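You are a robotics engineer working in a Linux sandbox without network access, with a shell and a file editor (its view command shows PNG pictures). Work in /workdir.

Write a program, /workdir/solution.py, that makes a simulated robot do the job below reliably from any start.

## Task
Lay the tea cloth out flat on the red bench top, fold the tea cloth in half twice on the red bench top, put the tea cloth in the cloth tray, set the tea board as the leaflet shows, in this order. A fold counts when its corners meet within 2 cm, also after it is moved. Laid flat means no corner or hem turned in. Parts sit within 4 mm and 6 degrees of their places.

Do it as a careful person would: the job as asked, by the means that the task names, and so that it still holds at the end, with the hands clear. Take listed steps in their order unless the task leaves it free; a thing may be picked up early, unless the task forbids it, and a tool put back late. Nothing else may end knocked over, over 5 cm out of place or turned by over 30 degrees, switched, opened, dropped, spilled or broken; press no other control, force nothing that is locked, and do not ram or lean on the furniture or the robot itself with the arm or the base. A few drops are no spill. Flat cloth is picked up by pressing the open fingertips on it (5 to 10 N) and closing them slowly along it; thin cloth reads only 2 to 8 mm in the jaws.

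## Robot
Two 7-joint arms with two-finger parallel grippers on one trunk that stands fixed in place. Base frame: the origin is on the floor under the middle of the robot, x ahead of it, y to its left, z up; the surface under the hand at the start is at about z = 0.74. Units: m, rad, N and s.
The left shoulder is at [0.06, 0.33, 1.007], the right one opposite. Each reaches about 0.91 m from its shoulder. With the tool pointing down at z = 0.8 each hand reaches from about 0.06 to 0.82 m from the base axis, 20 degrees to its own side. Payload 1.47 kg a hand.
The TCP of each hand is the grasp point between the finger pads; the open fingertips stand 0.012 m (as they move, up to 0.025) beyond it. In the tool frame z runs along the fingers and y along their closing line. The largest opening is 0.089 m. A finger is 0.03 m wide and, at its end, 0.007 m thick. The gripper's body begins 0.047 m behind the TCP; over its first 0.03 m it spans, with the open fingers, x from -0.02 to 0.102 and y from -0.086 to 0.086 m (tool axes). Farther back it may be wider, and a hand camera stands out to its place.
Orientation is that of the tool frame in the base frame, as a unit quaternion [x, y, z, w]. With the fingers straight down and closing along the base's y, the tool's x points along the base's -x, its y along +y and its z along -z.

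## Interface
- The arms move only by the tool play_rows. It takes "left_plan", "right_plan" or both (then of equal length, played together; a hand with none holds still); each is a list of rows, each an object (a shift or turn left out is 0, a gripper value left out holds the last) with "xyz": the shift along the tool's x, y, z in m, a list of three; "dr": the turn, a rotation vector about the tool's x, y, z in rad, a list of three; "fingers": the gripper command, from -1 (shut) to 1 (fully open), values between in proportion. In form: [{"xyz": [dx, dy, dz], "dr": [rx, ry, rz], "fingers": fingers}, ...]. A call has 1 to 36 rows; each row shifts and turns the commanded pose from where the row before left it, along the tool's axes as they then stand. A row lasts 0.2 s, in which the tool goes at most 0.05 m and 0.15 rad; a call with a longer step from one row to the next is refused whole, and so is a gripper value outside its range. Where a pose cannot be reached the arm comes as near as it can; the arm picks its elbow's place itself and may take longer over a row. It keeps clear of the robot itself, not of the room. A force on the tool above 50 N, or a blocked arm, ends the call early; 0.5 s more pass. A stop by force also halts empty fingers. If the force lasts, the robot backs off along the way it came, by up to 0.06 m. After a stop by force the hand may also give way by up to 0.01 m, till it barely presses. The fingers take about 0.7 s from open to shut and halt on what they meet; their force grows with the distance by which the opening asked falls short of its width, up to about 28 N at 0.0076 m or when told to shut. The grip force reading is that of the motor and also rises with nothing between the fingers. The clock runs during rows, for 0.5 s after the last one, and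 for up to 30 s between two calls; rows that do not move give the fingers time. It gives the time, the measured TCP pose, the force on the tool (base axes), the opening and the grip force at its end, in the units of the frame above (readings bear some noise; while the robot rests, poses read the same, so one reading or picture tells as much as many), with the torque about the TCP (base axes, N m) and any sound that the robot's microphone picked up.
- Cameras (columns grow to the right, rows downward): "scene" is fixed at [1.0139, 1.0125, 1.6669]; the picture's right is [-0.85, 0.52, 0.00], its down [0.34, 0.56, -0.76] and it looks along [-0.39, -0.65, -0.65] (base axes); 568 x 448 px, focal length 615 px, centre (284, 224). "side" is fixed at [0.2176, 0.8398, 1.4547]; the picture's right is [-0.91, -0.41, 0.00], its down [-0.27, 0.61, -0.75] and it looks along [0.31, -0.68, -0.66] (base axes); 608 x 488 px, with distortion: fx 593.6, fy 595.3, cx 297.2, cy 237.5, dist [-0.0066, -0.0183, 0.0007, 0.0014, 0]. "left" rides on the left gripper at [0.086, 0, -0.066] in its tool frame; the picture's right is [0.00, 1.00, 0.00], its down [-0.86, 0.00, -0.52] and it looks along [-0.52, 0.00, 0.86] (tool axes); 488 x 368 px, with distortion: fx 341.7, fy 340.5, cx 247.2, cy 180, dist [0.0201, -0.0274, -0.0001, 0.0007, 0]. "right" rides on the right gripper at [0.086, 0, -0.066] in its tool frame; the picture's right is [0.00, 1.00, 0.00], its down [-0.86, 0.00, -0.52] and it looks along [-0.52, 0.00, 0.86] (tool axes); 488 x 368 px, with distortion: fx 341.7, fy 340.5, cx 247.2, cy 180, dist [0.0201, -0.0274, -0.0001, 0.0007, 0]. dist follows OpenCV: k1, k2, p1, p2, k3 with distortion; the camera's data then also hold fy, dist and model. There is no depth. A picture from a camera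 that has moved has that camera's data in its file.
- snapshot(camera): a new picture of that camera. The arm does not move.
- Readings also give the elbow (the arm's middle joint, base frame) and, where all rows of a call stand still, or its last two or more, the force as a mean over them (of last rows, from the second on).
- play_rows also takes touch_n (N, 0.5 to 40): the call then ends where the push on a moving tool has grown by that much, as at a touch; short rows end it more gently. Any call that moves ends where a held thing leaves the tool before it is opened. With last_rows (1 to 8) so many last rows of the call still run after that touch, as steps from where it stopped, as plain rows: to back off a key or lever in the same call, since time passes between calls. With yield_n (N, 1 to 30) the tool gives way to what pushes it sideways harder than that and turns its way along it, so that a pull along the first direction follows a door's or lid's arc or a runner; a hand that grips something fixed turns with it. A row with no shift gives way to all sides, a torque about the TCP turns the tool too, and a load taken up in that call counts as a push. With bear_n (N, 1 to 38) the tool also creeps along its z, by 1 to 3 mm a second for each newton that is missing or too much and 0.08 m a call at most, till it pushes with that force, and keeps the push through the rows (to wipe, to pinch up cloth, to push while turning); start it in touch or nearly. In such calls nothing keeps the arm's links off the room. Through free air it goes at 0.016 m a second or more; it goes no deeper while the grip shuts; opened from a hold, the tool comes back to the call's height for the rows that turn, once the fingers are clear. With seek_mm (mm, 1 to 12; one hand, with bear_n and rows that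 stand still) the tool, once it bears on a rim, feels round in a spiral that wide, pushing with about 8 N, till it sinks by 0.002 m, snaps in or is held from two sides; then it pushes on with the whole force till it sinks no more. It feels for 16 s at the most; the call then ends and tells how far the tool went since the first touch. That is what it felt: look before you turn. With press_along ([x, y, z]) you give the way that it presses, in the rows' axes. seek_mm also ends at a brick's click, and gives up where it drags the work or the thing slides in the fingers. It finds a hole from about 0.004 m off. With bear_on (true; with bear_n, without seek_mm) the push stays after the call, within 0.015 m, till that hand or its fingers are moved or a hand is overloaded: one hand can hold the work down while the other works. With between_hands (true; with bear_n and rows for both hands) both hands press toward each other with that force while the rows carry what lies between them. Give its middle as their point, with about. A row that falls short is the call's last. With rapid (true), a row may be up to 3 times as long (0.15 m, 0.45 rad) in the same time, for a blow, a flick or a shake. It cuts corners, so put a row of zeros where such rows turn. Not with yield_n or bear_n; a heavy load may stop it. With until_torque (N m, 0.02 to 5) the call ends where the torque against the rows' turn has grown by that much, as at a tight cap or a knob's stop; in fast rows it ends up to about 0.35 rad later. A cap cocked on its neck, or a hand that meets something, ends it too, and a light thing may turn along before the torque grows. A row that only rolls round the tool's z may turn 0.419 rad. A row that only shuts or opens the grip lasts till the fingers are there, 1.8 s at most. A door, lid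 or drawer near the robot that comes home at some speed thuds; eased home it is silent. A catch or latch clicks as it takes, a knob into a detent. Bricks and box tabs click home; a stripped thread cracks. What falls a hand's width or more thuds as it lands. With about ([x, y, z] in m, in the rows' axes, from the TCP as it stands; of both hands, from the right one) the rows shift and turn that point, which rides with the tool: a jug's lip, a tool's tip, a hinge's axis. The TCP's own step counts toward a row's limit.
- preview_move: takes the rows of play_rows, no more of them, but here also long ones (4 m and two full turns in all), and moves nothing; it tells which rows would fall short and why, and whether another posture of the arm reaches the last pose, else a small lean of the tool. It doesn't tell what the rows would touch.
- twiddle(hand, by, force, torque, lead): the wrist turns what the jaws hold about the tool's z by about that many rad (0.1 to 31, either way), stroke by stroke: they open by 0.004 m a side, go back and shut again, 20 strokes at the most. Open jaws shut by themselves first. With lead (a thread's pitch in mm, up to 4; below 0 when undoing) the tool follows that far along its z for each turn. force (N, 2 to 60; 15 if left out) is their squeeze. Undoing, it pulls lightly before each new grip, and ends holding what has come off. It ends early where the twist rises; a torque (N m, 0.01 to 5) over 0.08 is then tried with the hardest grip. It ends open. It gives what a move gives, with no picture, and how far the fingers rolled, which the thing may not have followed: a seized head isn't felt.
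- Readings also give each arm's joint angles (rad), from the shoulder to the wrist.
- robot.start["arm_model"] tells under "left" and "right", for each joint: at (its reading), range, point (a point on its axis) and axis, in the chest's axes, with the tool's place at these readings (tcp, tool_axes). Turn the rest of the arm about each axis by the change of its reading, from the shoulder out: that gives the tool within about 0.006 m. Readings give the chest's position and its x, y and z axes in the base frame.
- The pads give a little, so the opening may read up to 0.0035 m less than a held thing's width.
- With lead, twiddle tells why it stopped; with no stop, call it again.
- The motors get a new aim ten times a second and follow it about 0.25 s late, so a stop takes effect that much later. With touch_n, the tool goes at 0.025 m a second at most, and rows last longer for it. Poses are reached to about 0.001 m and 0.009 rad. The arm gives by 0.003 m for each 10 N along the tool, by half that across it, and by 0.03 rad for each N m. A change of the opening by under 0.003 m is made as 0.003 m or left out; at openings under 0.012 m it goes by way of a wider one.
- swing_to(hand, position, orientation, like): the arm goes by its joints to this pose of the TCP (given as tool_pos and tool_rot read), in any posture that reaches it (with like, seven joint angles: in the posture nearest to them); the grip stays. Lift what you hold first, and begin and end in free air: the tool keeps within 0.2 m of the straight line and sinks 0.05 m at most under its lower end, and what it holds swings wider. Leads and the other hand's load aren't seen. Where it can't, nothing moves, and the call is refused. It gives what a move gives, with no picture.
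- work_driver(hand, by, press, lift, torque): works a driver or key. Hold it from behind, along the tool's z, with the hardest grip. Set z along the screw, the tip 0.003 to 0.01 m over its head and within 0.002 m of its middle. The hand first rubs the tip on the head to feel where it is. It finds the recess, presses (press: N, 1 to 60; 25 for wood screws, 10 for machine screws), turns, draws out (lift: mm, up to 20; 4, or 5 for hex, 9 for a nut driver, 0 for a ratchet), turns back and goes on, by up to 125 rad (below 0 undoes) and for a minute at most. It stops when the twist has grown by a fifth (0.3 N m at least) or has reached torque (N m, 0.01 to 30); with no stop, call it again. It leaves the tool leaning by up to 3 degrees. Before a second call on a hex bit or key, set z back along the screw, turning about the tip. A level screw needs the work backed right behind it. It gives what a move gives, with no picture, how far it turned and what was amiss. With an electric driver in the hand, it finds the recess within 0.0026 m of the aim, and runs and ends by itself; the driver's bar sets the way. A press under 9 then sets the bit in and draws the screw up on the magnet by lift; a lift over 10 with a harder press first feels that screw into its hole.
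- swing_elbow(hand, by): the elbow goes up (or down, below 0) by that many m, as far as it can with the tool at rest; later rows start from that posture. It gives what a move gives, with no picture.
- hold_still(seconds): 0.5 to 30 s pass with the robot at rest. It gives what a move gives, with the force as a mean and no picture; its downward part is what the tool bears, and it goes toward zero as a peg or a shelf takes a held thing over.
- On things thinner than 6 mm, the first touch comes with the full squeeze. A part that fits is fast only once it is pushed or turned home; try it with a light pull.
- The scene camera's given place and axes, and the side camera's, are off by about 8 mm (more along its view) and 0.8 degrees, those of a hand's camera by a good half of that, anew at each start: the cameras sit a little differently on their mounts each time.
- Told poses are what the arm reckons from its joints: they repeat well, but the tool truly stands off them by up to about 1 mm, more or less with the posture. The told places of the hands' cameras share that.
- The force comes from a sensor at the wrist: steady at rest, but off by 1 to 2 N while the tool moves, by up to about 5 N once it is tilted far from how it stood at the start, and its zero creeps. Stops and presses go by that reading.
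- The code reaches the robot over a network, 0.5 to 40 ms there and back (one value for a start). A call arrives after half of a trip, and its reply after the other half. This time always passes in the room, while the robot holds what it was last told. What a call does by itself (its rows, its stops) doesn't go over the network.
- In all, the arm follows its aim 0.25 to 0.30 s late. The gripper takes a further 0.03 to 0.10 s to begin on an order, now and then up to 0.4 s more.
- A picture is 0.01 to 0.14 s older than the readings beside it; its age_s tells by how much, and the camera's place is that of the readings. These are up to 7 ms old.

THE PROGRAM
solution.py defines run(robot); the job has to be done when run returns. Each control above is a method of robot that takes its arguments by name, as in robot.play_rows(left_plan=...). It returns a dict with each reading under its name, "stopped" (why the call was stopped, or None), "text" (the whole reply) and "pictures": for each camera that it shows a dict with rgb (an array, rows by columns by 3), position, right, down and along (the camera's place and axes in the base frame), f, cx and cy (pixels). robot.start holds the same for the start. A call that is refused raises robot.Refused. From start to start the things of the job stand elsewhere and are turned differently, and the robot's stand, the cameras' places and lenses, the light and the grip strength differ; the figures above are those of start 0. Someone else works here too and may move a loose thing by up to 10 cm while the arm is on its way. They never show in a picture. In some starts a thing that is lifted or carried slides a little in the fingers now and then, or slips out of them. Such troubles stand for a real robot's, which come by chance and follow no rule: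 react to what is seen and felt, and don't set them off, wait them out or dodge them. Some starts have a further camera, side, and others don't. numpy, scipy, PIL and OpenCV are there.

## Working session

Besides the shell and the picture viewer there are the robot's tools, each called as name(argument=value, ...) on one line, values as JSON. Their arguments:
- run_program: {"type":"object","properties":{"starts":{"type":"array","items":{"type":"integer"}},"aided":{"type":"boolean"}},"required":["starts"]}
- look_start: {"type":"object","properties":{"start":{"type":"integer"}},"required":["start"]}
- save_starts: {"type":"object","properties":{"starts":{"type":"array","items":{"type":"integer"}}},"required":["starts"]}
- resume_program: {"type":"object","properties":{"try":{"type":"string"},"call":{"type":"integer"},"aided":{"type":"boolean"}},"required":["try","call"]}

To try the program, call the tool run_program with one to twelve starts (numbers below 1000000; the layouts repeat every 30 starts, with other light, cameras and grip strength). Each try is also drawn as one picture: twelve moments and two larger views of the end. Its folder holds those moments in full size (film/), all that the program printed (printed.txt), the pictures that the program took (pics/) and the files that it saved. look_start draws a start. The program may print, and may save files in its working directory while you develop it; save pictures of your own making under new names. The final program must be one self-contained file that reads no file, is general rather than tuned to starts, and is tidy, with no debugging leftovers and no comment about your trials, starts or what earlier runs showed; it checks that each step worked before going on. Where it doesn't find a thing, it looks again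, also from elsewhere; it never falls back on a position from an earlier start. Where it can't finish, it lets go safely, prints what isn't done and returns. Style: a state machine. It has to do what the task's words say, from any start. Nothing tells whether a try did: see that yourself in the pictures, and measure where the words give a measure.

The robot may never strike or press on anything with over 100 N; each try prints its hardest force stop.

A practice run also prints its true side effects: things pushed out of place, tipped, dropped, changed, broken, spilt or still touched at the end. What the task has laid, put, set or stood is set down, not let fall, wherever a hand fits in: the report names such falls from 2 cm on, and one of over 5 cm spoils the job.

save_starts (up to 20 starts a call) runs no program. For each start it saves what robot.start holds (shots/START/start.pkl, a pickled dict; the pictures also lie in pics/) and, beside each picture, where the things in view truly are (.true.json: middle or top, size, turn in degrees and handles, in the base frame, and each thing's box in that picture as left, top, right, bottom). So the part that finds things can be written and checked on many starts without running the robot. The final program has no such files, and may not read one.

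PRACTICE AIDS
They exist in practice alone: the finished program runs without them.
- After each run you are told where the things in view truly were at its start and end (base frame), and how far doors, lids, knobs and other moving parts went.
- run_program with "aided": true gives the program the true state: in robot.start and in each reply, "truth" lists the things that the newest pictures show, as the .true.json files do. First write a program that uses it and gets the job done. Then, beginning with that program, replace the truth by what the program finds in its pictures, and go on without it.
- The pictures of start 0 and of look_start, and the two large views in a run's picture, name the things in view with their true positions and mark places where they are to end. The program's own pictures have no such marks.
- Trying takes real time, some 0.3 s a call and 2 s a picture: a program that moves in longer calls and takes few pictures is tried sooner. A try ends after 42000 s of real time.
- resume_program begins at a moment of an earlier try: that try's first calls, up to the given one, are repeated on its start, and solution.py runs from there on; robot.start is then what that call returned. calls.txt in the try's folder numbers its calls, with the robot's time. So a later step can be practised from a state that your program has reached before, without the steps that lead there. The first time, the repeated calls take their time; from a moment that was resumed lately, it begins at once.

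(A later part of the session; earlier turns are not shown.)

```bash
cd /workdir; cat dev/m_cloth.py
```

```text
CLOTH_SIDE = 0.295
SHUT_TIP = tip_length(0.003)
CLOTH_Z = BENCH_Z + 0.0015
PLEAT = 0.055
HEM_INSET = 0.014


def tips_at(hand, xy, height, yaw, lean=(0, 0)):
    """The pose with the shut fingertips at a height over a place of the bench."""
    return pose_at(hand, above(xy, height), yaw, lean, beyond=SHUT_TIP)


def outline_of(mask, grid):
    """The edge of a region, anticlockwise, as points 2 mm apart."""
    found = cv2.findContours(mask.astype(np.uint8), cv2.RETR_EXTERNAL, cv2.CHAIN_APPROX_NONE)[0]
    edge = max(found, key=len)[:, 0, ::-1].astype(float)
    edge = grid.low + grid.cell * ndimage.gaussian_filter1d(edge, 1.5, axis=0, mode="wrap")
    edge = np.vstack([edge, edge[:1]])
    run = np.r_[0, np.cumsum(norm(np.diff(edge, axis=0)))]
    even = np.arange(0, run[-1], 0.002)
    edge = np.c_[np.interp(even, run, edge[:, 0]), np.interp(even, run, edge[:, 1])]
    return edge if cv2.contourArea(edge.astype(np.float32), True) > 0 else edge[::-1]


def fit_line(points):
    way = np.linalg.svd(points - points.mean(0), full_matrices=False)[2][0]
    return points.mean(0), way * np.sign(way @ (points[-1] - points[0]) + 1e-12)


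def crossing(first, second):
    (p, e), (q, f) = first, second
    return p + e * np.linalg.solve(np.c_[e, -f], q - p)[0]


Hem = namedtuple("Hem", "way length")
Corner = namedtuple("Corner", "at hems skew")


def corners_of(edge):
    """The corners of an outline, with the straight edges that leave them."""
    ahead, behind = np.roll(edge, -9, 0) - edge, np.roll(edge, 9, 0) - edge
    bend = np.arctan2(ahead[:, 0] * behind[:, 1] - ahead[:, 1] * behind[:, 0], (ahead * behind).sum(1)) % (2 * PI)
    corners = []
    for i in np.flatnonzero((bend == ndimage.minimum_filter1d(bend, 15, mode="wrap")) & (bend < 2.3)):
        lines, hems = [], []
        for way in (1, -1):
            points = edge[(i + way * np.arange(160)) % len(edge)]
            count = 10
            while count < 159:
                sag = (points[3:count + 1] - points[3]) @ across(unit(points[count + 1] - points[3]))
                if abs(sag).max() > 0.003 + 0.00005 * count:
                    break
                count += 1
            lines.append(fit_line(points[3:min(count, 36)]))
            hems.append(Hem(lines[-1][1], count * 0.002))
        angle = np.arccos(np.clip(hems[0].way @ hems[1].way, -1, 1))
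        if 0.5 < angle < 2.3:
            tip = crossing(*lines)
            corners.append(Corner(tip if norm(tip - edge[i]) < 0.008 else edge[i], hems, abs(angle - PI / 2)))
    return corners


def quad_of(edge):
    """The four corners that the straight sides of a roughly rectangular outline make."""
    box = cv2.boxPoints(cv2.minAreaRect((edge * 1000).astype(np.float32))) / 1000
    lines = []
    for p, q in zip(box, np.roll(box, -1, 0)):
        along, off = (edge - p) @ unit(q - p) / norm(q - p), abs((edge - p) @ across(unit(q - p)))
        points = edge[(along > 0.1) & (along < 0.9) & (off < 0.03)]
        lines.append(fit_line(points if len(points) >= 10 else np.array([p, q])))
    return np.array([crossing(lines[i - 1], lines[i]) for i in range(4)])


def bench_tints(view):
    """The picture's tints as they differ from those of the bench."""
    green, blue, light = tints(view.rgb)
    seen = view.clear > 0
    bench = seen & (green < np.percentile(green[seen], 10) + 0.15)
    return np.dstack([layer - np.median(layer[bench]) for layer in (green, blue, light)])


def largest(mask):
    labels, count = ndimage.label(mask)
    return labels == 1 + np.argmax(np.bincount(labels.ravel())[1:]) if count else mask


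class Sight:
    """The cloth as it lies on the bench."""

    def __init__(self, view, grid, allowed):
        image, shown = view.plan(grid, BENCH_Z + 0.002, bench_tints(view))
        mask = shown & allowed & (image[..., 0] > 0.3) & (image[..., 1] > -0.17) & (image[..., 2] > -0.9)
        mask = ndimage.binary_opening(ndimage.binary_closing(mask, iterations=2))
        self.mask = largest(ndimage.binary_fill_holes(mask))
        self.area = self.mask.sum() * grid.cell ** 2
        if self.area < 0.004:
            raise Trouble("the cloth is not in view")
        self.edge = outline_of(self.mask, grid)
        self.centre = grid.points()[self.mask].mean(0)
        room = ndimage.distance_transform_edt(shown) * grid.cell
        self.corners = [c for c in corners_of(self.edge) if grid.sample(room, c.at) > 0.008]
        self.quad = quad_of(self.edge)
        self.sides = norm(self.quad - np.roll(self.quad, 1, 0))
        self.tips, self.cuts = zip(*[self.corner_near(i) for i in range(4)])
        self.tips, self.cuts = np.array(self.tips), np.array(self.cuts)

    def corner_near(self, i):
        """Where the hems at a corner of the quad meet, and how far short of that the cloth ends."""
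        corner = self.quad[i]
        out = unit(unit(corner - self.quad[i - 1]) + unit(corner - self.quad[i - 3]))
        at = np.argmax(self.edge @ out)
        lines = [fit_line(self.edge[(at + way * np.arange(14, 34)) % len(self.edge)]) for way in (1, -1)]
        if abs(lines[0][1] @ lines[1][1]) > 0.6:
            return self.edge[at], 0.05
        tip = crossing(*lines)
        return tip, (tip - self.edge[at]) @ out


def dots_of(view, quad):
    """The dark crossings of the flat cloth's pattern, as places on the bench."""
    grid = Grid(quad.min(0), quad.max(0), 0.001)
    light, shown = view.plan(grid, CLOTH_Z, tints(view.rgb)[2])
    inside = ndimage.binary_erosion(shown & grid.polygon(quad), iterations=8)
    dark = cv2.GaussianBlur(light, (0, 0), 7) - cv2.GaussianBlur(light, (0, 0), 3)
    peaks = np.argwhere(inside & (dark == ndimage.maximum_filter(dark, 19)) & (dark > 0.1))
    slope, curve = np.gradient(dark), [np.gradient(part, axis=k) for k, part in enumerate(np.gradient(dark))]
    steps = np.array([slope[k][tuple(peaks.T)] / np.minimum(curve[k][tuple(peaks.T)], -1e-6) for k in (0, 1)]).T
    return grid.low + grid.cell * (peaks - steps.clip(-1, 1))


def side_bearing(hand):
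    """The way in which a hand faces the cloth that hangs from the other."""
    return -SIDE[hand] * (PI / 2 - 0.2)


def lookup(image, pixels):
    index = np.moveaxis(np.rint(pixels).astype(int), -1, 0)
    return image[index[1].clip(0, image.shape[0] - 1), index[0].clip(0, image.shape[1] - 1)]


def hanging_mask(view):
    """The cloth that hangs into a picture taken from the side."""
    image = bench_tints(view)
    mask = (image[..., 0] > 0.25) & (image[..., 1] > -0.15) & (view.clear > 0)
    return ndimage.binary_opening(ndimage.binary_closing(mask, iterations=2))


def hung_at(pose, offsets):
    """Where points of a hanging cloth are, given from the fingertips and turning with the hand."""
    return pose[:3] + SHUT_TIP * rotation(pose)[:, 2] + offsets @ Rot.from_euler("z", pose[3]).as_matrix().T


def tip_from_views(views, clear):
    """The low point of a hanging cloth at which most pictures show a tip before the clear bench."""
    cells = np.mgrid[-0.14:0.14:0.004, -0.14:0.14:0.004, 0.012:0.13:0.004].reshape(3, -1).T
    offsets = cells - [0, 0, hung_at(views[-1][1], np.zeros(3))[2] - BENCH_Z]
    votes = np.zeros(len(cells))
    for view, pose in views:
        mask = hanging_mask(view)
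        under = cv2.dilate(np.roll(mask, 1, 0).astype(np.uint8), np.ones((10, 21), np.uint8), anchor=(10, 9))
        tips = np.argwhere(mask & (under == 0))[:, ::-1]
        tips = tips[clear(view.ground(tips, BENCH_Z))] if len(tips) else tips
        pixels = view.project(hung_at(pose, offsets))
        if len(tips):
            votes += np.exp(-spatial.KDTree(tips).query(pixels, distance_upper_bound=30)[0] ** 2 / 200)
        votes -= np.minimum(lookup(ndimage.distance_transform_edt(~mask & (view.clear > 0)), pixels) / 20, 1) ** 2
    best = np.argmax(np.where(votes > 1.3, votes - 20 * cells[:, 2], -np.inf))
    dbg(log, "votes", votes[best], cells[best])
    return offsets[best] if votes[best] > 1.3 else None


def lay_track(length, drag):
    """How far a hand still has to go, and its height, as it lays down what hangs from it."""
    arc = [(1.0, 1.0, 1.0), (0.66, 0.79, 0.5), (0.24, 0.39, 0.3), (0.06, 0.16, 0.2)]
    return ([(length + drag + 0.025, length + 0.025)]
            + [(length * far + drag * share, length * high) for far, high, share in arc] + [(0, 0.01)])


class Cloth:
    """Takes the cloth up, spreads it and folds it."""

    def __init__(self, arms, bench):
        self.arms, self.bench = arms, bench
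        self.zone = bench.zone
        self.grid = Grid(self.zone - 0.3, self.zone + 0.3, 0.0015)
        self.inward = {}

    def look(self, hand, offset=(-0.03, 0), distance=0.5):
        self.arms.move({hand: view_pose(above(self.zone + offset, 0), distance, PI, hand=hand)}, width=OPEN)
        view = self.arms.view(hand)
        sight = Sight(view, self.grid, self.bench.open_cells(self.grid))
        dbg(show_sight, self, view, sight)
        return sight

    def calibrate(self, hand, sight):
        """Uses the flat cloth's pattern to find how the hand's camera sits on its mount."""
        arms, centre = self.arms, sight.quad.mean(0)
        easy = easy_yaw(hand, centre)
        allowed = self.bench.open_cells(self.grid)
        views, marks, known, mount = [], [], None, arms.mounts[hand]
        for turn, distance, tilt in ((0, 0.48, 0.545), (1.5, 0.48, 0.545), (-1.5, 0.48, 0.545), (-1.5, 0.22, 0.2), (0, 0.22, 0.2), (1.5, 0.22, 0.2)):
            arms.move({hand: view_pose(above(centre, 0), distance, easy + turn, tilt, hand)}, width=OPEN)
            arms.wait(0.5)
            view = arms.view(hand).seat(mount)
            quad = Sight(view, self.grid, allowed).quad if distance > 0.4 else views[0].ground(corners, CLOTH_Z)[:, :2]
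            dots, origin = dots_of(view, quad), quad.mean(0)
            if known is None:
                known, corners = dots - origin, view.project(np.c_[quad, np.full(4, CLOTH_Z)])
            if min(len(dots), len(known)) < 12:
                raise Trouble("the cloth's pattern is not in view")
            gaps, nearest = spatial.KDTree(dots - origin).query(known)
            views.append(view)
            marks.append(np.where(gaps[:, None] < 0.009, view.project(np.c_[dots[nearest], np.full(len(known), CLOTH_Z)]), np.nan))
            if len(views) >= 3:
                mount, misfit = fit_mount(views, np.array(marks), CLOTH_Z)
                dbg(log, "mount", hand, len(dots), (gaps < 0.009).sum(), mount * 1000, misfit * 1000)
        if misfit > 0.001:
            raise Trouble("the views of the cloth do not agree")
        arms.mounts[hand] = mount
        arms.move({hand: rest(hand)})

    def retire(self, hands):
        self.arms.move({hand: [self.arms.pose(hand) + [0, 0, 0.08, 0, 0, 0], rest(hand)] for hand in hands})

    def holds(self, hand):
        return self.arms.width(hand) > 0.0006

    def pinch(self, grips, width, lead=1.0, lift=0.025):
        """Gathers a pleat. Each hand's grip is the place of its outer finger, the way to its inner
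        finger and its yaw; with a lead of 1 the inner finger stays put, with 0 both move alike."""
        arms = self.arms
        ways = {}
        for hand, (place, inward, yaw) in grips.items():
            middle = place + inward * (width / 2 + 0.0035)
            ways[hand] = [pose_at(hand, above(middle, z), yaw, beyond=tip_length(width)) for z in (0.12, 0.035)]
        arms.move(ways, width=width)
        for hand in grips:
            arms.shift([hand], [0, 0, BENCH_Z - 0.008 - arms.tip(hand)[2]], step=0.005, touch_n=3)
        self.inward.update({hand: rotation(arms.pose(hand)).T @ np.r_[grips[hand][1], 0] for hand in grips})
        self.slide_jaws(grips, np.r_[np.arange(width, 0.0125, -0.006), 0], lead, 9)
        arms.shift(grips, [0, 0, lift], step=0.0125)
        dbg(st, arms, "held", grips)
        return all(self.holds(hand) for hand in grips)

    def slide_jaws(self, hands, widths, lead, force):
        plans = {hand: [{}, {}] + [{"fingers": finger_command(new), "xyz": (self.inward[hand] * lead * (old - new) / 2).tolist()}
                                   for old, new in zip(widths, widths[1:])] + [{}] for hand in hands}
        self.arms.play(plans, bear_n=force)

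    def unpinch(self, hands, lead=1.0):
        """Presses the pleats on the bench and draws them out again."""
        arms = self.arms
        arms.move({hand: arms.pose(hand) + [0, 0, BENCH_Z + 0.002 - arms.tip(hand)[2], 0, 0, 0] for hand in hands}, step=0.01)
        self.slide_jaws(hands, np.r_[0.003, np.arange(0.012, PLEAT + 0.008, 0.006)], lead, 6)
        arms.shift(hands, [0, 0, 0.04], step=0.02)

    def take_ridge(self, hand, place):
        """Takes the top of the heap."""
        arms = self.arms
        arms.move({hand: [tips_at(hand, place, z, PI) for z in (0.13, 0.075)]}, width=0.04)
        arms.move({hand: tips_at(hand, place, 0.02, PI)}, step=0.005, touch_n=2)
        arms.grip([hand], 0)
        return self.holds(hand)

    def hang(self, holder, height, turn=0.0):
        """The pose in which a hand lets the cloth hang over the work place."""
        return tips_at(holder, self.zone, height, easy_yaw(holder, self.zone) + SIDE[holder] * turn)

    def hanging_tip(self, holder, height):
        """Turns the hanging cloth before the other hand's camera. Returns its lowest tip."""
        arms, viewer = self.arms, OTHER[holder]
        post = view_pose(above(self.zone, 0.1), 0.36, side_bearing(viewer), -0.55)
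        plane = np.mgrid[-0.12:0.12:0.004, 0.004:0.1:0.004]
        plane = above(self.zone, 0) + plane[0, ..., None] * np.r_[across(heading(post[3])), 0] + plane[1, ..., None] * [0, 0, 1]
        for _ in range(4):
            arms.move({holder: self.hang(holder, height, 2.0), viewer: post})
            arms.wait(0.8)
            view = arms.view(viewer)
            cloth = lookup(hanging_mask(view), view.project(plane))
            lowest = plane[cloth][:, 2].min() - BENCH_Z if cloth.sum() > 20 else 0.145
            height = float(np.clip(height + 0.055 - lowest, 0.16, 0.47))
            if lowest < 0.1:
                break
        views = []
        for turn in np.linspace(2.0, -1.0, 6):
            arms.move({holder: self.hang(holder, height, turn)})
            arms.wait(0.6)
            views.append((arms.view(viewer), arms.pose(holder)))
        tip = tip_from_views(views, lambda points: abs(points[:, :2] - self.zone).max(1) < 0.22)
        tip = dbg(check_tip, self, views, tip)
        return tip

    def take_tip(self, holder, tip):
        """The free hand takes a hanging tip from the side, and the holder lets go."""
        arms, taker = self.arms, OTHER[holder]
        length = -tip[2]
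        way = heading(side_bearing(taker))
        ahead = np.r_[way, 0]
        pose = min((self.hang(holder, length + 0.13, turn) for turn in np.linspace(-1.0, 2.2, 17)),
                   key=lambda pose: hung_at(pose, tip) @ ahead + 0.005 * heading(pose[3])[1] * SIDE[holder])
        aim = hung_at(pose, tip) + [0, 0, 0.012]

        def sideways(point):
            return pose_at(taker, point, angle_of(way), way * (PI / 2 - 0.3), beyond=0.008)

        arms.move({holder: pose, taker: sideways(aim - 0.15 * ahead + [0, 0, 0.04])})
        arms.move({taker: sideways(aim - 0.06 * ahead)}, width=0.075)
        arms.move({taker: sideways(aim)}, step=0.02)
        arms.grip([taker], 0)
        dbg(st, arms, "air")
        if not self.holds(taker):
            arms.shift([taker], -0.15 * ahead + [0, 0, 0.04], width=OPEN)
            return holder
        span = max(0.75 * length, 0.1)
        arms.move({hand: tips_at(hand, self.zone + [0, SIDE[hand] * span / 2], 0.4, -SIDE[hand] * PI / 2, [0, -SIDE[hand] * 0.45])
                   for hand in HANDS}, step=0.03)
        arms.grip([holder], OPEN)
        arms.shift([holder], [0, SIDE[holder] * 0.15, 0.03])
        return taker

    def lay_kite(self, holder, length):
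        """Lays down what hangs from one hand, so that its lowest corner trails flat."""
        side = SIDE[holder]
        end = np.array([max(self.zone[0] - 0.2, self.bench.near + 0.01), self.zone[1] + side * 0.15])
        depth = min(self.bench.far - 0.04, self.zone[0] + 0.2) - end[0]
        trail = heading(-side * max(np.arccos(min(depth / (length + 0.07), 1)), 0.5))
        poses = [tips_at(holder, end + trail * far, high, -side * PI / 2) for far, high in lay_track(length, 0.045)]
        self.arms.move({holder: poses[0], OTHER[holder]: rest(OTHER[holder])})
        self.arms.move({holder: poses[1:]}, step=0.03)
        return trail

    def grip_yaw(self, hand, place, way, turn):
        """The yaw for jaws that close along a way and are to be turned afterwards."""
        def cost(yaw):
            strain = max(abs(twist(hand, place, yaw)), abs(twist(hand, place, yaw) + turn), 2.2)
            return strain + max(heading(yaw + turn)[1] * SIDE[hand], 0) + 0.05 * np.cos(yaw + turn)
        return min((angle_of(way) + PI / 2, angle_of(way) - PI / 2), key=cost)

    def pinch_hem(self, hand, corner, hem, width, skip=0.0):
        """Pinches along a hem while the other hand holds the cloth."""
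        way, other = corner.hems[hem].way, corner.hems[1 - hem].way
        place = corner.at + way * (0.008 + skip) + HEM_INSET * unit(other - way * (other @ way))
        turn = wrap(PI / 2 - angle_of(SIDE[hand] * (place + way * width - self.arms.tip(OTHER[hand])[:2])))
        yaw = self.grip_yaw(hand, place, way, turn)
        dbg(log, "  gap", self.arms.clearance(hand, tips_at(hand, place + way * width / 2, 0, yaw)), twist(hand, place, yaw), turn)
        return self.pinch({hand: (place, way, yaw)}, width)

    def stretch(self, most):
        arms = self.arms
        apart = arms.tip("left") - arms.tip("right")
        arms.move({hand: arms.pose(hand) + np.r_[SIDE[hand] * unit(apart) * (most - norm(apart)) / 2, 0, 0, 0] for hand in HANDS},
                  step=0.005, touch_n=1.5)
        dbg(log, "stretch", norm(apart), norm(arms.tip("left") - arms.tip("right")))
        return norm(arms.tip("left") - arms.tip("right"))

    def lay_pair(self, trail, length, most, fixed=None, aside=0.0):
        """Lifts what both hands hold, squares it to the robot and lays it down, trailing to +x or -x."""
        arms = self.arms
        apart = (arms.tip("left") - arms.tip("right"))[:2]
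        middle = (arms.tip("left") + arms.tip("right"))[:2] / 2
        turn = wrap(PI / 2 - angle_of(apart))
        yaws = {hand: arms.pose(hand)[3] for hand in HANDS}
        turns = {hand: 0 if hand == fixed else turn for hand in HANDS}

        def both(centre, high, span, done, lean):
            line = heading(angle_of(apart) + done * turn)
            return {hand: tips_at(hand, centre + SIDE[hand] * line * span / 2, high, yaws[hand] + done * turns[hand],
                                  -SIDE[hand] * lean * line) for hand in HANDS}

        def follow(stages, step):
            arms.move({hand: [stage[hand] for stage in stages] for hand in HANDS}, step=step)

        end = np.array([self.zone[0] - trail * (CLOTH_SIDE / 2 - HEM_INSET), self.zone[1] + aside])
        room = self.bench.far - 0.03 - end[0] if trail > 0 else end[0] - 0.2
        track = lay_track(length, np.clip(room - length - 0.025, 0.01, 0.05))
        start, top = end + [trail * track[0][0], 0], track[0][1] + 0.02
        span = min(norm(apart) - 0.005, 0.29)
        lifted = middle + 0.6 * (self.zone - middle)
        follow([both(middle, 0.08, span, 0, 0.1), both(lifted, top, span, 0, 0.2)]
               + [both(lifted + done * (start - lifted), top, span, done, 0.2) for done in (0.25, 0.5, 0.75, 1)], 0.035)
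        span = self.stretch(most) - 0.004
        follow([both(end + [trail * far, 0], high, span, 1, 0.2 * min(high / 0.1, 1)) for far, high in track[:-1]]
               + [both(end, 0.028, span, 1, 0), both(end, 0.006, span - 0.03, 1, 0)], 0.03)

    def pinch_pair(self, first, second, body):
        """Pinches both ends of a hem. Returns the way in which the cloth will trail."""
        options = []
        for left, right in ((first, second), (second, first)):
            line = unit(left - right)
            turn = wrap(PI / 2 - angle_of(line))
            inset = HEM_INSET * across(line) * np.sign(across(line) @ body)
            grips = {}
            for hand, corner in (("left", left), ("right", right)):
                place = corner + inset - SIDE[hand] * 0.008 * line
                grips[hand] = (place, -SIDE[hand] * line, self.grip_yaw(hand, place, line, turn))
            strain = sum(max(reach(hand, grips[hand][0]) - 0.66, 0) for hand in HANDS)
            options.append((abs(turn) + 10 * strain, grips, -np.sign(across(line) @ body)))
        _, grips, trail = min(options, key=lambda option: option[0])
        dbg(log, "pair", grips, trail)
        return trail if self.pinch(grips, PLEAT) else 0

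    def pull_apart(self, first, second, by):
        """Presses on two places of the cloth and draws them apart."""
        arms = self.arms
        places = dict(zip(HANDS, (first, second) if first[1] > second[1] else (second, first)))
        line = unit(places["left"] - places["right"])
        yaws = {hand: self.grip_yaw(hand, places[hand], across(line), 0) for hand in HANDS}
        arms.move({hand: [tips_at(hand, places[hand], z, yaws[hand]) for z in (0.1, 0.025)] for hand in HANDS}, width=0.016)
        for hand in HANDS:
            arms.shift([hand], [0, 0, -0.033], step=0.005, touch_n=2)
        count = int(by / 0.008) + 1
        arms.play({hand: [{}] + [{"xyz": (rotation(arms.pose(hand)).T @ np.r_[SIDE[hand] * line * by / 2 / count, 0]).tolist()}] * count
                   for hand in HANDS}, bear_n=4)
        dbg(st, arms, "pulled")
        arms.move({hand: [arms.pose(hand) + [0, 0, z, 0, 0, 0] for z in (0.02, 0.1)] for hand in HANDS}, step=0.03)

    def smooth(self, sight):
        for i in (0, 1):
            first, second = sight.tips[i], sight.tips[i + 2]
            line = unit(second - first)
            self.pull_apart(first + 0.035 * line, second - 0.035 * line, np.clip(0.43 - norm(second - first), 0.012, 0.09))
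            self.retire(HANDS)

    def set_fold_down(self, ends, trail, length, lean=0.95, drag=0.03, floor=0.0):
        """Lays down the halves that hang from a fold and slips the fingers off it."""
        arms = self.arms
        track = lay_track(length, drag)
        ways = {hand: [tips_at(hand, end + trail * far, floor + max(high, 0.02), yaw, trail * lean * (1 - (high - 0.01) / track[0][1]))
                       for far, high in track] for hand, (end, yaw) in ends.items()}
        top = floor + track[0][1] + 0.03
        arms.move({hand: [tips_at(hand, arms.tip(hand), top, arms.pose(hand)[3]), way[0] + [0, 0, 0.03, 0, 0, 0], way[0]]
                   for hand, way in ways.items()}, step=0.03)
        dbg(scene, arms)
        arms.move({hand: way[1:] for hand, way in ways.items()}, step=0.02)
        dbg(log, "joints", arms.last["left_joint angles"], arms.last["right_joint angles"])
        arms.grip(ends, 0.016)
        arms.move({hand: arms.pose(hand) - np.r_[0.05 * rotation(arms.pose(hand))[:, 2], 0, 0, 0] for hand in ends}, step=0.015)
        self.retire(ends)

    def pinch_fold(self, middles, way, yaws, thickest):
        """Pinches the line of a fold, anew a little aside where the pleat comes up lopsided."""
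        todo = list(middles)
        for aside in (0, 0.005, -0.005):
            self.pinch({hand: (middles[hand] + way * (aside - 0.0335), way, yaws[hand]) for hand in todo}, 0.06, 0, 0.008)
            todo = [hand for hand in todo if not 0.0006 < self.arms.width(hand) < thickest]
            if not todo:
                return True
            self.unpinch(todo, lead=0)
        return False

    def fold_first(self, sight):
        middles = (sight.quad + np.roll(sight.quad, 1, 0)) / 2
        ends = {hand: middles[np.argmax(SIDE[hand] * middles[:, 1])] for hand in HANDS}
        line = unit(ends["left"] - ends["right"])
        ends = {hand: ends[hand] - SIDE[hand] * 0.012 * line for hand in HANDS}
        span = norm(ends["left"] - ends["right"])
        dbg(log, "fold line", ends)
        if not self.pinch_fold(ends, -across(line), {hand: angle_of(-SIDE[hand] * line) for hand in HANDS}, 0.006):
            return False
        end = np.array([np.clip(0.5, self.zone[0] - 0.1, self.zone[0] + 0.02), self.zone[1]])
        self.set_fold_down({hand: (end + [0, SIDE[hand] * span / 2], -SIDE[hand] * PI / 2) for hand in HANDS}, heading(0), 0.125)
        return True

    def fold_second(self, sight, hand="left"):
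        centre = sight.quad.mean(0)
        sides = sight.quad - np.roll(sight.quad, 1, 0)
        way = unit(sides[np.argmax(norm(sides))])
        way = way * np.sign(-SIDE[hand] * way[1])
        yaw = self.grip_yaw(hand, centre, way, 0)
        if not self.pinch_fold({hand: centre}, way, {hand: yaw}, 0.008):
            return False
        self.set_fold_down({hand: (np.array([self.zone[0], centre[1]]) - way * 0.04, yaw)}, way, 0.13)
        return True

    def carry_to_tray(self, sight, fold_way, tray, tray_yaw, hand="left"):
        """Takes the folded cloth by its last fold and lays it into the tray."""
        middles = (sight.quad + np.roll(sight.quad, 1, 0)) / 2
        fold = middles[np.argmin(middles @ fold_way)]
        way = unit(sight.quad.mean(0) - fold)
        yaw = self.grip_yaw(hand, fold, way, 0)
        if not self.pinch({hand: (fold - 0.012 * way, way, yaw)}, 0.04):
            return False
        outward = unit(tray - SHOULDER[hand][:2])
        turn = min((wrap(tray_yaw + k * PI / 2 - angle_of(way)) for k in range(4)),
                   key=lambda turn: max(abs(twist(hand, tray, yaw + turn)), 2.0) - 0.3 * heading(angle_of(way) + turn) @ outward)
        trail = heading(angle_of(way) + turn)
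        self.set_fold_down({hand: (tray - trail * 0.048, yaw + turn)}, trail, 0.12, 0.8, 0.0, 0.005)
        return True
```

```bash
cd /workdir; cat dev/head.py; cat dev/x_dbg.py; for f in e11 e12 e20 e25 e26 e28; do echo "#### $f"; cat dev/$f.py; done; cat dev/mock.py; cat dev/names.py; cat dev/mont.py
```

```text
import numpy as np, cv2, json, pickle, os, sys
from collections import namedtuple
from scipy import ndimage, optimize, spatial
from scipy.spatial.transform import Rotation as Rot
START = int(os.getcwd().split('start')[-1].split('_')[0]) if 'start' in os.getcwd() else 0
_log = open('log.txt', 'a') if 'runs' in os.getcwd() else sys.stdout
def log(*a): print(' '.join(str(x) for x in a).replace(', ', ' ').replace(' 0.', ' .').replace('[0.', '[.').replace('-0.', '-.').replace('np.float64', ''), file=_log, flush=True)
np.set_printoptions(precision=3, suppress=True, linewidth=200)
def truth(rep, name): return [t for t in rep.get('truth', []) if t['name'] == name]
def dbg(f, *args): return f(*args)
def save_o(im):
    save_o.n += 1; cv2.imwrite('o%02d.png' % save_o.n, im)
save_o.n = 0
def show_sight(self, v, s):
    G = self.grid; a = self.arms; C = cl(a)
    im = v.plan(G, BENCH_Z + 0.002)[0][::-1, ::-1, ::-1].copy()
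    def px(p): return tuple(np.round(np.array(G.shape) - 1 - (p[:2] - G.low) / G.cell).astype(int)[::-1].tolist())
    for k in s.corners:
        for e, l in k.hems: cv2.line(im, px(k.at), px(k.at + e * l), (0, 255, 0) if k.skew < 0.22 else (255, 128, 0), 1)
    if C is not None:
        for k, q in enumerate(C): cv2.circle(im, px(q), 4, (0, 255, 255), 1); cv2.putText(im, str(k), px(q + 0.005), 0, 0.5, (0, 255, 255), 1)
        t = truth(a.shot, 'tea cloth')[0]
        cv2.putText(im, 'open %.2f top %.3f A %.2f' % (t['lies_open'], t['top_z'], s.area / .295 ** 2), (5, 390), 0, 0.6, (0, 255, 255), 1)
    save_o(im); log('  o%d' % save_o.n, 'sides', s.sides, 'area %.3f' % (s.area / .295 ** 2), 'cuts', s.cuts, 'true', C is not None and norm(C - np.roll(C, 1, 0)), C is not None and norm(C[:2] - C[2:]))
def check_tip(self, views, tip):
    a = self.arms; C = cl(a)
    check_tip.n += 1
    pickle.dump(([(v.__dict__, p) for v, p in views], tip, C, self.zone), open('tip%d.pkl' % check_tip.n, 'wb'))
    if C is None: return tip
    p = views[-1][1]; C = (C - hung_at(p, np.zeros(3))) @ Rot.from_euler('z', p[3]).as_matrix(); tip = np.zeros(3) if tip is None else tip; c = C[np.argmin(norm(C - tip))]; log('tip', tip, 'err', tip - c, 'depths', np.sort(-C[:, 2]))
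    return tip if norm(tip - c) < 0.035 else C[np.argmin(C[:, 2])]
check_tip.n = 0
class TruthBench:
    def __init__(self, a, clear=True):
        W, free, self.room, self.parts = truth_world(a)
        self.zone, half = choose_zone(free, self.parts)
        self.heap = np.array(truth(W, 'tea cloth')[0]['centre'][:2]); self.near = truth(W, 'red bench top')[0]['top'][0] - 0.395
        P = MAP.points(); L = truth(W, 'leaflet')
        m = rect_mask(L[0]) & (abs(P[..., 1] - self.zone[1]) < 0.2) if L else np.zeros(MAP.shape, bool)
        self.far = P[m][:, 0].min() if m.any() else 1.0
        self.W = W; log('near', self.near, 'far', self.far)
        if clear: clear_zone(a, self.zone, self.room, self.parts, self.heap)
        pickle.dump(self.__dict__, open('world.pkl', 'wb'))
    def open_cells(self, G):
        ok = MAP.sample(self.room, G.points()) > 0.004
        for k, p in self.parts: ok &= norm(G.points() - p) > 0.05
        return ok
def old_bench(run):
    b = TruthBench.__new__(TruthBench); b.__dict__.update(pickle.load(open('/workdir/runs/%s/world.pkl' % run, 'rb')))
    pickle.dump(b.__dict__, open('world.pkl', 'wb')); return b
def run(robot):
    try: go(robot)
    except Exception:
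        import traceback; log(traceback.format_exc()[-600:])
def variant():
    f = '/workdir/dev/variant.txt'; n = int(open(f).read())
    if 'runs' in os.getcwd(): open(f, 'w').write(str(n + 1))
    log('variant', n); return n
def spread(a, tag=''):
    t = truth(a.shot, 'tea cloth')
    if not t: return log(tag, 'not seen')
    C = np.array(t[0]['own_corners']); D = C[:, None] - C[None]
    log(tag, 'max2d %.0f max3d %.0f' % (1000 * norm(D[..., :2]).max(), 1000 * norm(D).max()), np.round(1000 * (C - [*C.mean(0)[:2], .74])).astype(int).tolist(), 'top', t[0]['top_z'])
def side_shot(a, h, tag=''):
    v = a.view(h); spread(a, tag); save_o(cv2.resize(v.rgb[:300, 60:428, ::-1], (400, 326)))
def top_shot(a, h, p, tag='', d=0.3):
    a.move({h: view_pose(above(p, 0), d, PI, hand=h)}, width=OPEN); v = a.view(h); spread(a, tag)
    G = Grid(np.asarray(p) - 0.13, np.asarray(p) + 0.13, 0.0008); im = v.plan(G, BENCH_Z + 0.005)[0][::-1, ::-1, ::-1].copy()
    for t in truth(a.shot, 'tea cloth'):
        for k, q in enumerate(np.array(t['own_corners'])):
            q = v.ground(v.project(q), BENCH_Z + 0.005); px = tuple(np.round(np.array(G.shape) - 1 - (q[:2] - G.low) / G.cell).astype(int)[::-1].tolist())
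            cv2.circle(im, px, 2, (0, 255, 255), -1); cv2.putText(im, str(k), (px[0] + 3, px[1] - 3), 0, 0.4, (0, 255, 255), 1)
    save_o(im); return v
#### e11
def best_pair(s):
    best = (-9, None, None)
    for i, p in enumerate(s.corners):
        for q in s.corners[:i]:
            d = norm(p.at - q.at); t = (q.at - p.at) / max(d, 1e-6)
            hp, hq = max(p.hems, key=lambda h: h.way @ t), max(q.hems, key=lambda h: -h.way @ t)
            if not 0.24 < d < 0.315 or min(hp.way @ t, -hq.way @ t) < 0.9: continue
            score = sum(min(h.length, 0.15) for k in (p, q) for h in k.hems) - 0.5 * (p.skew + q.skew) - 8 * max(0.288 - d, 0)
            if score > best[0]: best = (score, p, q)
    return best
def go(robot):
    a = Arms(robot); b = TruthBench(a); c = Cloth(a, b)
    h = 'left'
    c.take_ridge(h, b.heap + 0.02 * heading(START * 1.3)); st(a, 'ridge', [h])
    a.move({h: tips_at(h, b.heap, 0.32, PI)})
    for k in range(6):
        tip = c.hanging_tip(h, 0.43 if k else 0.32); L = -tip[2]; log('L', L)
        if L > 0.315: break
        h = c.take_tip(h, tip)
    g = OTHER[h]
    for k in range(3):
        u = c.lay_kite(h, L)
        s = c.look(g, (-0.03, -SIDE[h] * 0.03))
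        K = max(s.corners, key=lambda k: k.at @ u); i = int(K.hems[1].length > K.hems[0].length); log('kite', K)
        if not c.pinch_hem(g, K, i, 0.07, np.clip(K.hems[i].length - 0.085, 0, 0.05)): return
        c.lay_pair(1, 0.255, 0.42, h)
        c.unpinch([g]); c.retire([g])
        s = c.look(g, (-0.03, -SIDE[h] * 0.03)); A = a.tip(h)[:2]
        K = max(s.corners, key=lambda k: k.at[0]); i = int(np.argmax([m.way @ unit(A - K.at) for m in K.hems])); log('D', K)
        if K.hems[1 - i].length >= 0.06 and K.hems[i].length >= 0.07 and K.skew < 0.3: break
        a.move({h: tips_at(h, c.zone, 0.43, -SIDE[h] * PI / 2), g: rest(g)})
    else: return
    if not c.pinch_hem(g, K, i, PLEAT): return
    c.lay_pair(-1, 0.29, 0.32, h, -SIDE[g] * 0.04)
    a.grip([h], 0.05); c.retire([h]); c.unpinch([g]); c.retire([g])
    for k in range(4):
        s = c.look('left', distance=0.53); a.move({'left': rest('left')})
        t = truth(a.shot, 'tea cloth')[0]; C = np.array(t['own_corners'])
        if t['lies_open'] > 0.93 and norm(C - np.roll(C, 1, 0)).min() > 0.283: break
        if k == 3: return
        score, p, q = best_pair(s); log('best', score, p, q)
        if p is None: return
        trail = c.pinch_pair(p.at, q.at, s.centre - p.at)
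        if not trail: return
        c.lay_pair(trail, 0.285, norm(a.tip('left') - a.tip('right')) + 0.03)
        c.unpinch(HANDS); c.retire(HANDS)
    log('FLAT at', a.last['time'])
    if not c.fold_first(s): return
    s = c.look('left', distance=0.45)
    if not c.fold_second(s): return
    s = c.look('left', distance=0.4)
#### e12
def untuck(c, s, i):
    a = c.arms; tip = s.tips[i]; way = unit(s.centre - tip); h = 'left' if tip[1] > s.centre[1] else 'right'; g = OTHER[h]
    yaw = c.grip_yaw(h, tip, way, 0)
    c.pinch({h: (tip + way * 0.04, way, yaw)}, PLEAT); p = a.tip(h)[:2]
    a.move({h: tips_at(h, p, 0.07, yaw)})
    a.move({g: view_pose(above(p, 0.04), 0.25, side_bearing(g), -0.7)}, width=OPEN); a.view(g); cl(a); st(a, 'up', [h]); a.move({g: rest(g)})
    a.move({h: [tips_at(h, p - 0.02 * way, 0.04, yaw), tips_at(h, p + 0.04 * way, 0.004, yaw), tips_at(h, p, 0.004, yaw)]}, step=0.01)
    c.unpinch([h]); c.retire([h])
def go(robot):
    a = Arms(robot); b = old_bench('017_start%d' % START); c = Cloth(a, b)
    def look(d=0.53):
        s = c.look('left', distance=d); a.move({'left': rest('left')}); return s
    s = look()
    if START == 14:
        untuck(c, s, int(np.argmax(s.cuts))); s = look()
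    if START != 54: c.smooth(s); s = look()
    def err(s):
        C = np.array(truth(a.shot, 'tea cloth')[0]['own_corners']); log('centre err', (s.quad.mean(0) - C.mean(0)[:2]) * 1000)
    err(s)
    for h in HANDS: c.calibrate(h, s)
    s = c.look('right'); err(s); a.move({'right': rest('right')})
    s = look(); err(s); pickle.dump(a.mounts, open('mounts.pkl', 'wb'))
    if not c.fold_first(s): return
    s = look(0.45)
    if not c.fold_second(s): return
    s = look(0.4)
    t = truth(b.W, 'cloth tray')[0]; tray = np.array(t['centre'][:2])
    c.carry_to_tray(s, np.array([0, -1.0]), tray, np.radians(t['yaw']))
    a.move({'left': view_pose(above(tray, 0), 0.4, PI)}, width=OPEN); v = a.view('left'); cl(a); save_o(cv2.resize(v.rgb[::-1, ::-1, ::-1][:, 60:428], (400, 400)))
#### e20
def line_fold(c, ends, way, yaws, outs, w, end_shift, trail, lean, tag):
    a = c.arms; H = list(ends)
    a.move({k: [pose_at(k, above(ends[k] - 0.25 * outs[k], 0.13), yaws[k], outs[k]), pose_at(k, above(ends[k], 0.04), yaws[k], outs[k], tip_length(w))] for k in H}, width=w)
    for k in H: a.shift([k], [0, 0, -0.048], step=0.005, touch_n=3); c.inward[k] = np.zeros(3)
    c.slide_jaws(H, np.r_[np.arange(w, 0.0125, -0.006), 0], 0, 9); a.shift(H, [0, 0, 0.01]); log(tag, 'widths', [round(1000 * a.width(k), 1) for k in H])
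    track = lay_track(0.149 - w / 2 + 0.008, 0.03)
    P = {k: [tips_at(k, ends[k] + end_shift + trail * far, max(high, 0.02), yaws[k], outs[k] + trail * lean * (1 - (high - 0.01) / track[0][1])) for far, high in track] for k in H}
    a.move({k: [tips_at(k, a.tip(k), 0.19, yaws[k], outs[k]), P[k][0] + [0, 0, 0.03, 0, 0, 0], P[k][0]] for k in H}, step=0.03)
    a.shot = a.robot.snapshot(camera='scene'); spread(a, 'hang')
    a.move({k: P[k][1:] for k in H}, step=0.02)
    a.grip(H, 0.016)
    a.move({k: [P[k][-1] - np.r_[0.03 * rotation(P[k][-1])[:, 2], 0, 0, 0], tips_at(k, ends[k] + end_shift - 0.04 * trail - 0.25 * outs[k], 0.13, yaws[k], outs[k])] for k in H}, step=0.02)
    for k in H[::-1]: a.move({k: rest(k)})
def go(robot):
    a = Arms(robot); b = old_bench('017_start%d' % START); c = Cloth(a, b); V = variant()
    a.mounts = pickle.load(open('/workdir/runs/020_start54/mounts.pkl', 'rb'))
    w1, w2 = [(0.04, 0.06), (0.046, 0.046), (0.034, 0.04)][V]
    X, Y = np.eye(2); Z = np.zeros(2)
    line_fold(c, {'left': np.array([0.5045, 0.176]), 'right': np.array([0.5055, -0.094])}, X, {'left': -PI / 2, 'right': PI / 2}, {h: Z for h in HANDS}, w1, -0.02 * X, -X, 0.8, 'first')
    a.move({'right': [view_pose(above([0.47, -0.1], 0.1), 0.2, PI / 2, -0.5), view_pose(above([0.47, -0.1], 0.01), 0.2, PI / 2, -0.45)]}, width=OPEN)
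    v = a.view('right'); spread(a, 'once'); save_o(cv2.resize(v.rgb[::-1, ::-1, ::-1][70:270, 124:364], None, fx=1.6, fy=1.6)); a.move({'right': rest('right')})
    s = c.look('left', distance=0.45); a.move({'left': rest('left')})
    M = (s.quad + np.roll(s.quad, 1, 0)) / 2; far, near = M[np.argmax(M[:, 0])], M[np.argmin(M[:, 0])]; u = unit(far - near)
    line_fold(c, {'left': far - 0.012 * u, 'right': near + 0.012 * u}, across(u), {'left': angle_of(-u), 'right': angle_of(u)}, {'left': -0.2 * u, 'right': 0.2 * u}, w2, 0.08 * Y, -across(u), 0.7, 'second')
    top_shot(a, 'left', (far + near) / 2 + 0.03 * Y, 'end')
#### e25
def overlay(a, h, y, tag):
    v = a.view(h); spread(a, tag); im = v.rgb[..., ::-1].copy(); C = np.array(truth(a.shot, 'tea cloth')[0]['own_corners']); log(C[2:].round(3).tolist())
    for x in np.arange(0.36, 0.501, 0.02):
        for z in np.arange(0, 0.101, 0.02): cv2.circle(im, tuple(v.project([x, y, BENCH_Z + z]).astype(int).tolist()), 1, (0, 255, 0) if abs(x - 0.42) > 0.001 else (0, 255, 255), -1)
    save_o(im[:326, 44:444])
def go(robot):
    a = Arms(robot); b = old_bench('017_start%d' % START); c = Cloth(a, b); V = variant()
    a.mounts = pickle.load(open('/workdir/runs/020_start54/mounts.pkl', 'rb'))
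    X, Y = np.eye(2); u, v = -Y, X
    AB, CD = np.array([0.355, 0.192]), np.array([0.355, -0.102])
    lift, chord, gz, L, roll = [(0.085, 0.074, 0.038, 0.8, 0.7), (0.075, 0.074, 0.03, 0.8, 0.55), (0.10, 0.07, 0.05, 0.85, 1.0)][V]
    a.grip(['right'], 0.016); p = a.pose('right')
    R = AB + 0.077 * u
    a.move({'right': [p - np.r_[0.03 * rotation(p)[:, 2], 0, 0, 0], tips_at('right', [0.5, -0.1], 0.12, PI / 2, 0.3 * Y)]})
    def ridge(xy, z, k=0.4): return tips_at('right', xy, z, PI / 2, -0.5 * u - k * v)
    a.move({'left': tips_at('left', AB + 0.024 * u + 0.107 * v, 0.06, -PI / 2, -0.5 * v), 'right': ridge(R + 0.135 * v + 0.04 * u, 0.1)}, step=0.02)
    a.grip(['right'], 0.045); log('gap', a.clearance('right', ridge(R + 0.11 * v + 0.008 * u, 0.025)))
    side_shot(a, 'right', 'ridge')
    a.move({'right': ridge(R + 0.11 * v + 0.008 * u, 0.025)}, step=0.015)
    a.grip(['right'], 0); log('width', a.width('right'))
    a.grip(['left'], 0.016); p = a.pose('left')
    yaw = PI - roll
    def take(xy, z, w=0.04): return pose_at('left', above(xy, z), yaw, L * u, tip_length(w))
    G = AB + (0.02 + np.sqrt(chord ** 2 - gz ** 2)) * v
    a.move({'left': [p - np.r_[0.035 * rotation(p)[:, 2], 0, 0, 0], tips_at('left', AB + 0.13 * v - 0.05 * u, 0.13, -PI / 2 - 0.3, -0.2 * v + 0.3 * u), take(G - 0.05 * u, 0.1)]})
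    a.move({'right': ridge(R + (0.11 - 0.5 * (lift - 0.05)) * v + 0.014 * u, lift - 0.025)}, step=0.015)
    a.move({'left': take(G - 0.04 * u, gz + 0.01)}, width=0.04); overlay(a, 'left', AB[1], 'raised')
    AB = np.array(truth(a.shot, 'tea cloth')[0]['own_corners'])[2:, :2].mean(0); G = AB + np.sqrt(chord ** 2 - gz ** 2) * v
    log('gap', a.clearance('left', take(G + 0.018 * u, gz - 0.005)))
    a.move({'left': [take(G - 0.02 * u, gz - 0.005), take(G + 0.018 * u, gz - 0.005)]}, step=0.01)
    a.grip(['left'], 0); log('width', a.width('left')); overlay(a, 'left', AB[1], 'shut')
    P = np.array([0.358, AB[1]]) + chord * v + 0.016 * u; Q = CD + chord * v - 0.016 * u
    a.move({'left': tips_at('left', P, 0.024, PI, 0.7 * u), 'right': ridge(R + 0.122 * v, 0.018, 0.6)}, step=0.01)
    a.grip(['right'], 0.02); p = a.pose('right')
    a.move({'right': [p - np.r_[0.035 * rotation(p)[:, 2], 0, 0, 0], ridge(R + 0.14 * v + 0.1 * u, 0.15, 0), rest('right')]}); side_shot(a, 'left', 'free')
    high, endlean = 0.05, 0.4
    way = [tips_at('left', P + 0.03 * u, high, PI, 0.3 * u), tips_at('left', P + 0.09 * u, high, PI, -endlean * 0.6 * u), tips_at('left', Q - 0.08 * u, high - 0.01, PI, -endlean * u), tips_at('left', Q - 0.02 * u, 0.024, PI, -endlean * u), tips_at('left', Q, 0.018, PI, -endlean * u)]
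    a.move({'left': way}, step=0.02)
    a.grip(['left'], 0.02)
    a.move({'left': [way[-1] - np.r_[0.03 * rotation(way[-1])[:, 2], 0, 0, 0], tips_at('left', Q + 0.02 * u, 0.1, PI)]}, step=0.015)
    top_shot(a, 'left', [0.43, -0.03], 'end')
#### e26
def go(robot):
    a = Arms(robot); b = old_bench('017_start%d' % START); c = Cloth(a, b); V = variant()
    a.mounts = pickle.load(open('/workdir/runs/020_start54/mounts.pkl', 'rb'))
    X, Y = np.eye(2); centre = np.array([0.433, -0.033]); h = 'left'
    t = truth(b.W, 'cloth tray')[0]; tray = np.array(t['centre'][:2]); turn = wrap(4 * np.radians(t['yaw'])) / 4
    w, inset, side, lean = [(0.068, 0.008, -0.01, 0.0), (0.06, 0.006, -0.02, 0.4), (0.074, 0.01, 0.0, 0.4)][V]; dz = 0.068 - w; lead = 1; X = -X
    yaw = c.grip_yaw(h, centre, X, 0); place = np.array([0.507 - inset, centre[1] + side])
    c.pinch({h: (place, X, yaw)}, w, lead, 0.02); p = a.tip(h)[:2]
    a.move({h: tips_at(h, p, 0.11, yaw)}, step=0.02)
    a.move({'right': view_pose(above(p, 0.07), 0.25, PI * 0.55, -0.6)}, width=OPEN); side_shot(a, 'right', 'up'); a.move({'right': rest('right')})
    R = Rot.from_euler('z', turn).as_matrix()[:2, :2]; u = R @ X
    goal = tray + R @ (place + (w - 0.001) * X - centre)
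    a.move({h: [tips_at(h, goal + far * u, z, yaw + turn, -k * lean * u) for far, z, k in ((0.15 + dz, 0.125, 0), (0.14 + dz, 0.085 + dz, 0), (0.085 + dz, 0.083 + dz, 0.3), (0.06, 0.062, 0.6), (0.03, 0.043, 1), (-0.006, 0.033, 1), (0.0, 0.015, 0.7), (0.0, 0.012, 0))]}, step=0.025); scene(a)
    a.shift([h], [0, 0, -0.012], step=0.004, touch_n=3)
    c.slide_jaws([h], np.r_[0.003, np.arange(0.012, w + 0.008, 0.006)], 1, 6)
    a.shift([h], [0, 0, 0.04], step=0.02, rapid=False)
    top_shot(a, h, tray, 'end')
#### e28
def go(robot):
    a = Arms(robot); h = 'right'
    a.swing('left', pose_at('left', [0.4, 0.5, 1.1], PI)); a.swing(h, pose_at(h, [0.45, -0.3, 1.1], PI))
    def e(tag): log(tag, a.pose(h)[:3], np.array(a.last[h + '_elbow']), np.array(a.last[h + '_joint angles']).round(2))
    e('swing')
    for z in (0.86, 1.05):
        for x, ys in ((0.55, (-0.35, -0.2, 0.0)), (0.4, (0.1, -0.05, -0.2, -0.35)), (0.3, (-0.2, -0.05, 0.1))):
            for y in ys: a.move({h: pose_at(h, [x, y, z], PI)}); e('down')
    for x, y in ((0.38, 0.0), (0.68, -0.2), (0.68, -0.38), (0.53, -0.38), (0.38, -0.38), (0.38, -0.2)):
        a.move({h: view_pose(above([x, y], 0), 0.5, PI, hand=h)}); e('view')
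    a.last = robot.swing_elbow(hand=h, by=0.2); e('raised')
    for x, y in ((0.38, -0.3), (0.45, -0.2), (0.38, -0.3)):
        a.move({h: view_pose(above([x, y], 0), 0.5, PI, hand=h)}); e('view')
    for yaw in (0, 0.9):
        a.swing('left', pose_at('left', [0.45, 0.33 + 0.3 * yaw, 1.15], yaw, 1.05 * heading(yaw))); save_o(a.view('left').rgb[::-1, ::-1, ::-1])
    v = a.view('left'); pickle.dump(v.__dict__, open('v.pkl', 'wb'))
"""kinematic mock: only catches exceptions and refused rows"""
import sys,pickle,os; sys.path.insert(0,'/workdir'); sys.path.insert(0,'/workdir/dev')
os.makedirs('/tmp/mock',exist_ok=True)
import numpy as np,cv2
from lay import things
n=int(sys.argv[1]) if len(sys.argv)>1 else 8
T=things(n%30); start=pickle.load(open(f'shots/{n%30}/start.pkl','rb')); os.chdir('/tmp/mock')
import solution as S
from scipy.spatial.transform import Rotation as Rot
class Robot:
    class Refused(Exception): pass
    def __init__(s): s.start=dict(start,truth=T); s.r=dict(s.start); s.hangs=0; s.n=0; s.gap=9
    def rep(s,**k): s.n+=1; return dict(s.r,stopped=None,text='',**k)
    def play_rows(s,left_plan=None,right_plan=None,**o):
        assert not(left_plan and right_plan) or len(left_plan)==len(right_plan)
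        for i in range(len(left_plan or right_plan)):
            assert i<36
            for h,P in(('left',left_plan),('right',right_plan)):
                if not P: continue
                r=P[i]; R=Rot.from_quat(s.r[h+'_tool_rot']); assert S.norm(r.get('xyz',[0]))<=.0501 and S.norm(r.get('dr',[0]))<=.1501,r
                p=np.array(s.r[h+'_tool_pos'])+R.apply(r.get('xyz',[0,0,0])); p[2]=max(p[2],.755); s.r[h+'_tool_pos']=p
                s.r[h+'_tool_rot']=(R*Rot.from_rotvec(r.get('dr',[0,0,0]))).as_quat()
                if 'fingers' in r: s.r[h+'_width']=max((r['fingers']+1)/2*.089,.003)
            a=S.Arms(s); a.last=s.r; g=S.hand_gap(a.pose('left'),a.pose('right'))
            if g<0.0 and g<s.gap: print('GAP',round(g,3),a.pose('left'),a.pose('right')); s.gap=g
        s.r['time']+=.2*(i+1)+.5
        return s.rep()
    def swing_to(s,hand,position,orientation,like=None): s.r[hand+'_tool_pos']=position; s.r[hand+'_tool_rot']=orientation; return s.rep()
    def hold_still(s,seconds): return s.rep()
    def snapshot(s,camera):
        if camera=='scene': return dict(truth=[])
        R=Rot.from_quat(s.r[camera+'_tool_rot']).as_matrix(); A=R@S.CAMERA_AXES; o=S.OTHER[camera]
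        pic=dict(start['pictures'][camera],right=A[:,0],down=A[:,1],along=A[:,2],position=s.r[camera+'_tool_pos']+R@S.CAMERA_AT)
        im=np.zeros((368,488,3),np.uint8)+np.uint8([130,60,55]); v=S.View(dict(pic,rgb=im),.089); p=np.array(s.r[o+'_tool_pos'])
        hung=p[2]>.88 and s.r[o+'_width']<.01
        if hung:
            s.hangs+=1; L=.25 if s.hangs<9 else .41; Ro=Rot.from_quat(s.r[o+'_tool_rot']).as_matrix()
            P=p+np.array([[0,0,0],[.02,.01,L],[.05,0,L-.06],[-.05,0,L-.06],[0,.05,L-.06],[0,-.05,L-.06]])@Ro.T; C=P[1:5]
        else: P=C=np.array([[.49+.1475*i,.1475*j,.742] for i,j in((1,1),(1,-1),(-1,-1),(-1,1))])+[0,0,0]
        cv2.fillConvexPoly(im,cv2.convexHull(v.project(P).astype(np.int32)),(210,180,150))
        if not hung:
            for i in range(10):
                for j in range(10): cv2.fillConvexPoly(im,(v.project(np.array([[.49+.03*(i-4.5)+x,.03*(j-4.5)+y,.7415] for x,y in((.005,.005),(.005,-.005),(-.005,-.005),(-.005,.005))]))*16).astype(np.int32),(50,55,85),cv2.LINE_AA,4)
        s.k=getattr(s,'k',0)+(not hung)
        return dict(pictures={camera:dict(pic,rgb=im)},truth=[t for t in T if t['name']!='tea cloth']+[dict(name='tea cloth',centre=[.5,0,.75],own_corners=C,lies_open=1. if s.k>4 else .5,top_z=.742)])
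S.START=n
r=Robot(); S.run(r); print('calls',r.n,'time',r.r['time'])
import ast,sys,builtins
src=open('/workdir/solution.py').read(); t=ast.parse(src)
defs=set(dir(builtins))
for n in ast.walk(t):
    if isinstance(n,(ast.FunctionDef,ast.ClassDef)): defs.add(n.name)
    if isinstance(n,ast.Name) and isinstance(n.ctx,ast.Store): defs.add(n.id)
    if isinstance(n,ast.arg): defs.add(n.arg)
    if isinstance(n,(ast.Import,ast.ImportFrom)): defs|={(a.asname or a.name).split('.')[0] for a in n.names}
    if isinstance(n,ast.ExceptHandler) and n.name: defs.add(n.name)
u={(n.id) for n in ast.walk(t) if isinstance(n,ast.Name) and n.id not in defs}
if u: print('undefined',u)
import sys, cv2, numpy as np
def mont(files, out, cols=3, scale=1.0, labels=None):
    ims=[]
    for i,f in enumerate(files):
        im=cv2.imread(f) if isinstance(f,str) else f
        if im is None: im=np.zeros((100,100,3),np.uint8)
        im=cv2.resize(im,None,fx=scale,fy=scale,interpolation=cv2.INTER_AREA if scale<1 else cv2.INTER_CUBIC)
        lab=labels[i] if labels else (f[-28:] if isinstance(f,str) else str(i))
        cv2.putText(im,lab,(4,14),0,0.45,(0,255,255),1)
        ims.append(im)
    h=max(i.shape[0] for i in ims); w=max(i.shape[1] for i in ims)
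    rows=(len(ims)+cols-1)//cols
    M=np.zeros((rows*h,cols*w,3),np.uint8)
    for k,im in enumerate(ims):
        r,c=divmod(k,cols); M[r*h:r*h+im.shape[0],c*w:c*w+im.shape[1]]=im
    cv2.imwrite(out,M)
if __name__=='__main__':
    mont(sys.argv[4:],sys.argv[1],int(sys.argv[2]),float(sys.argv[3]))
```

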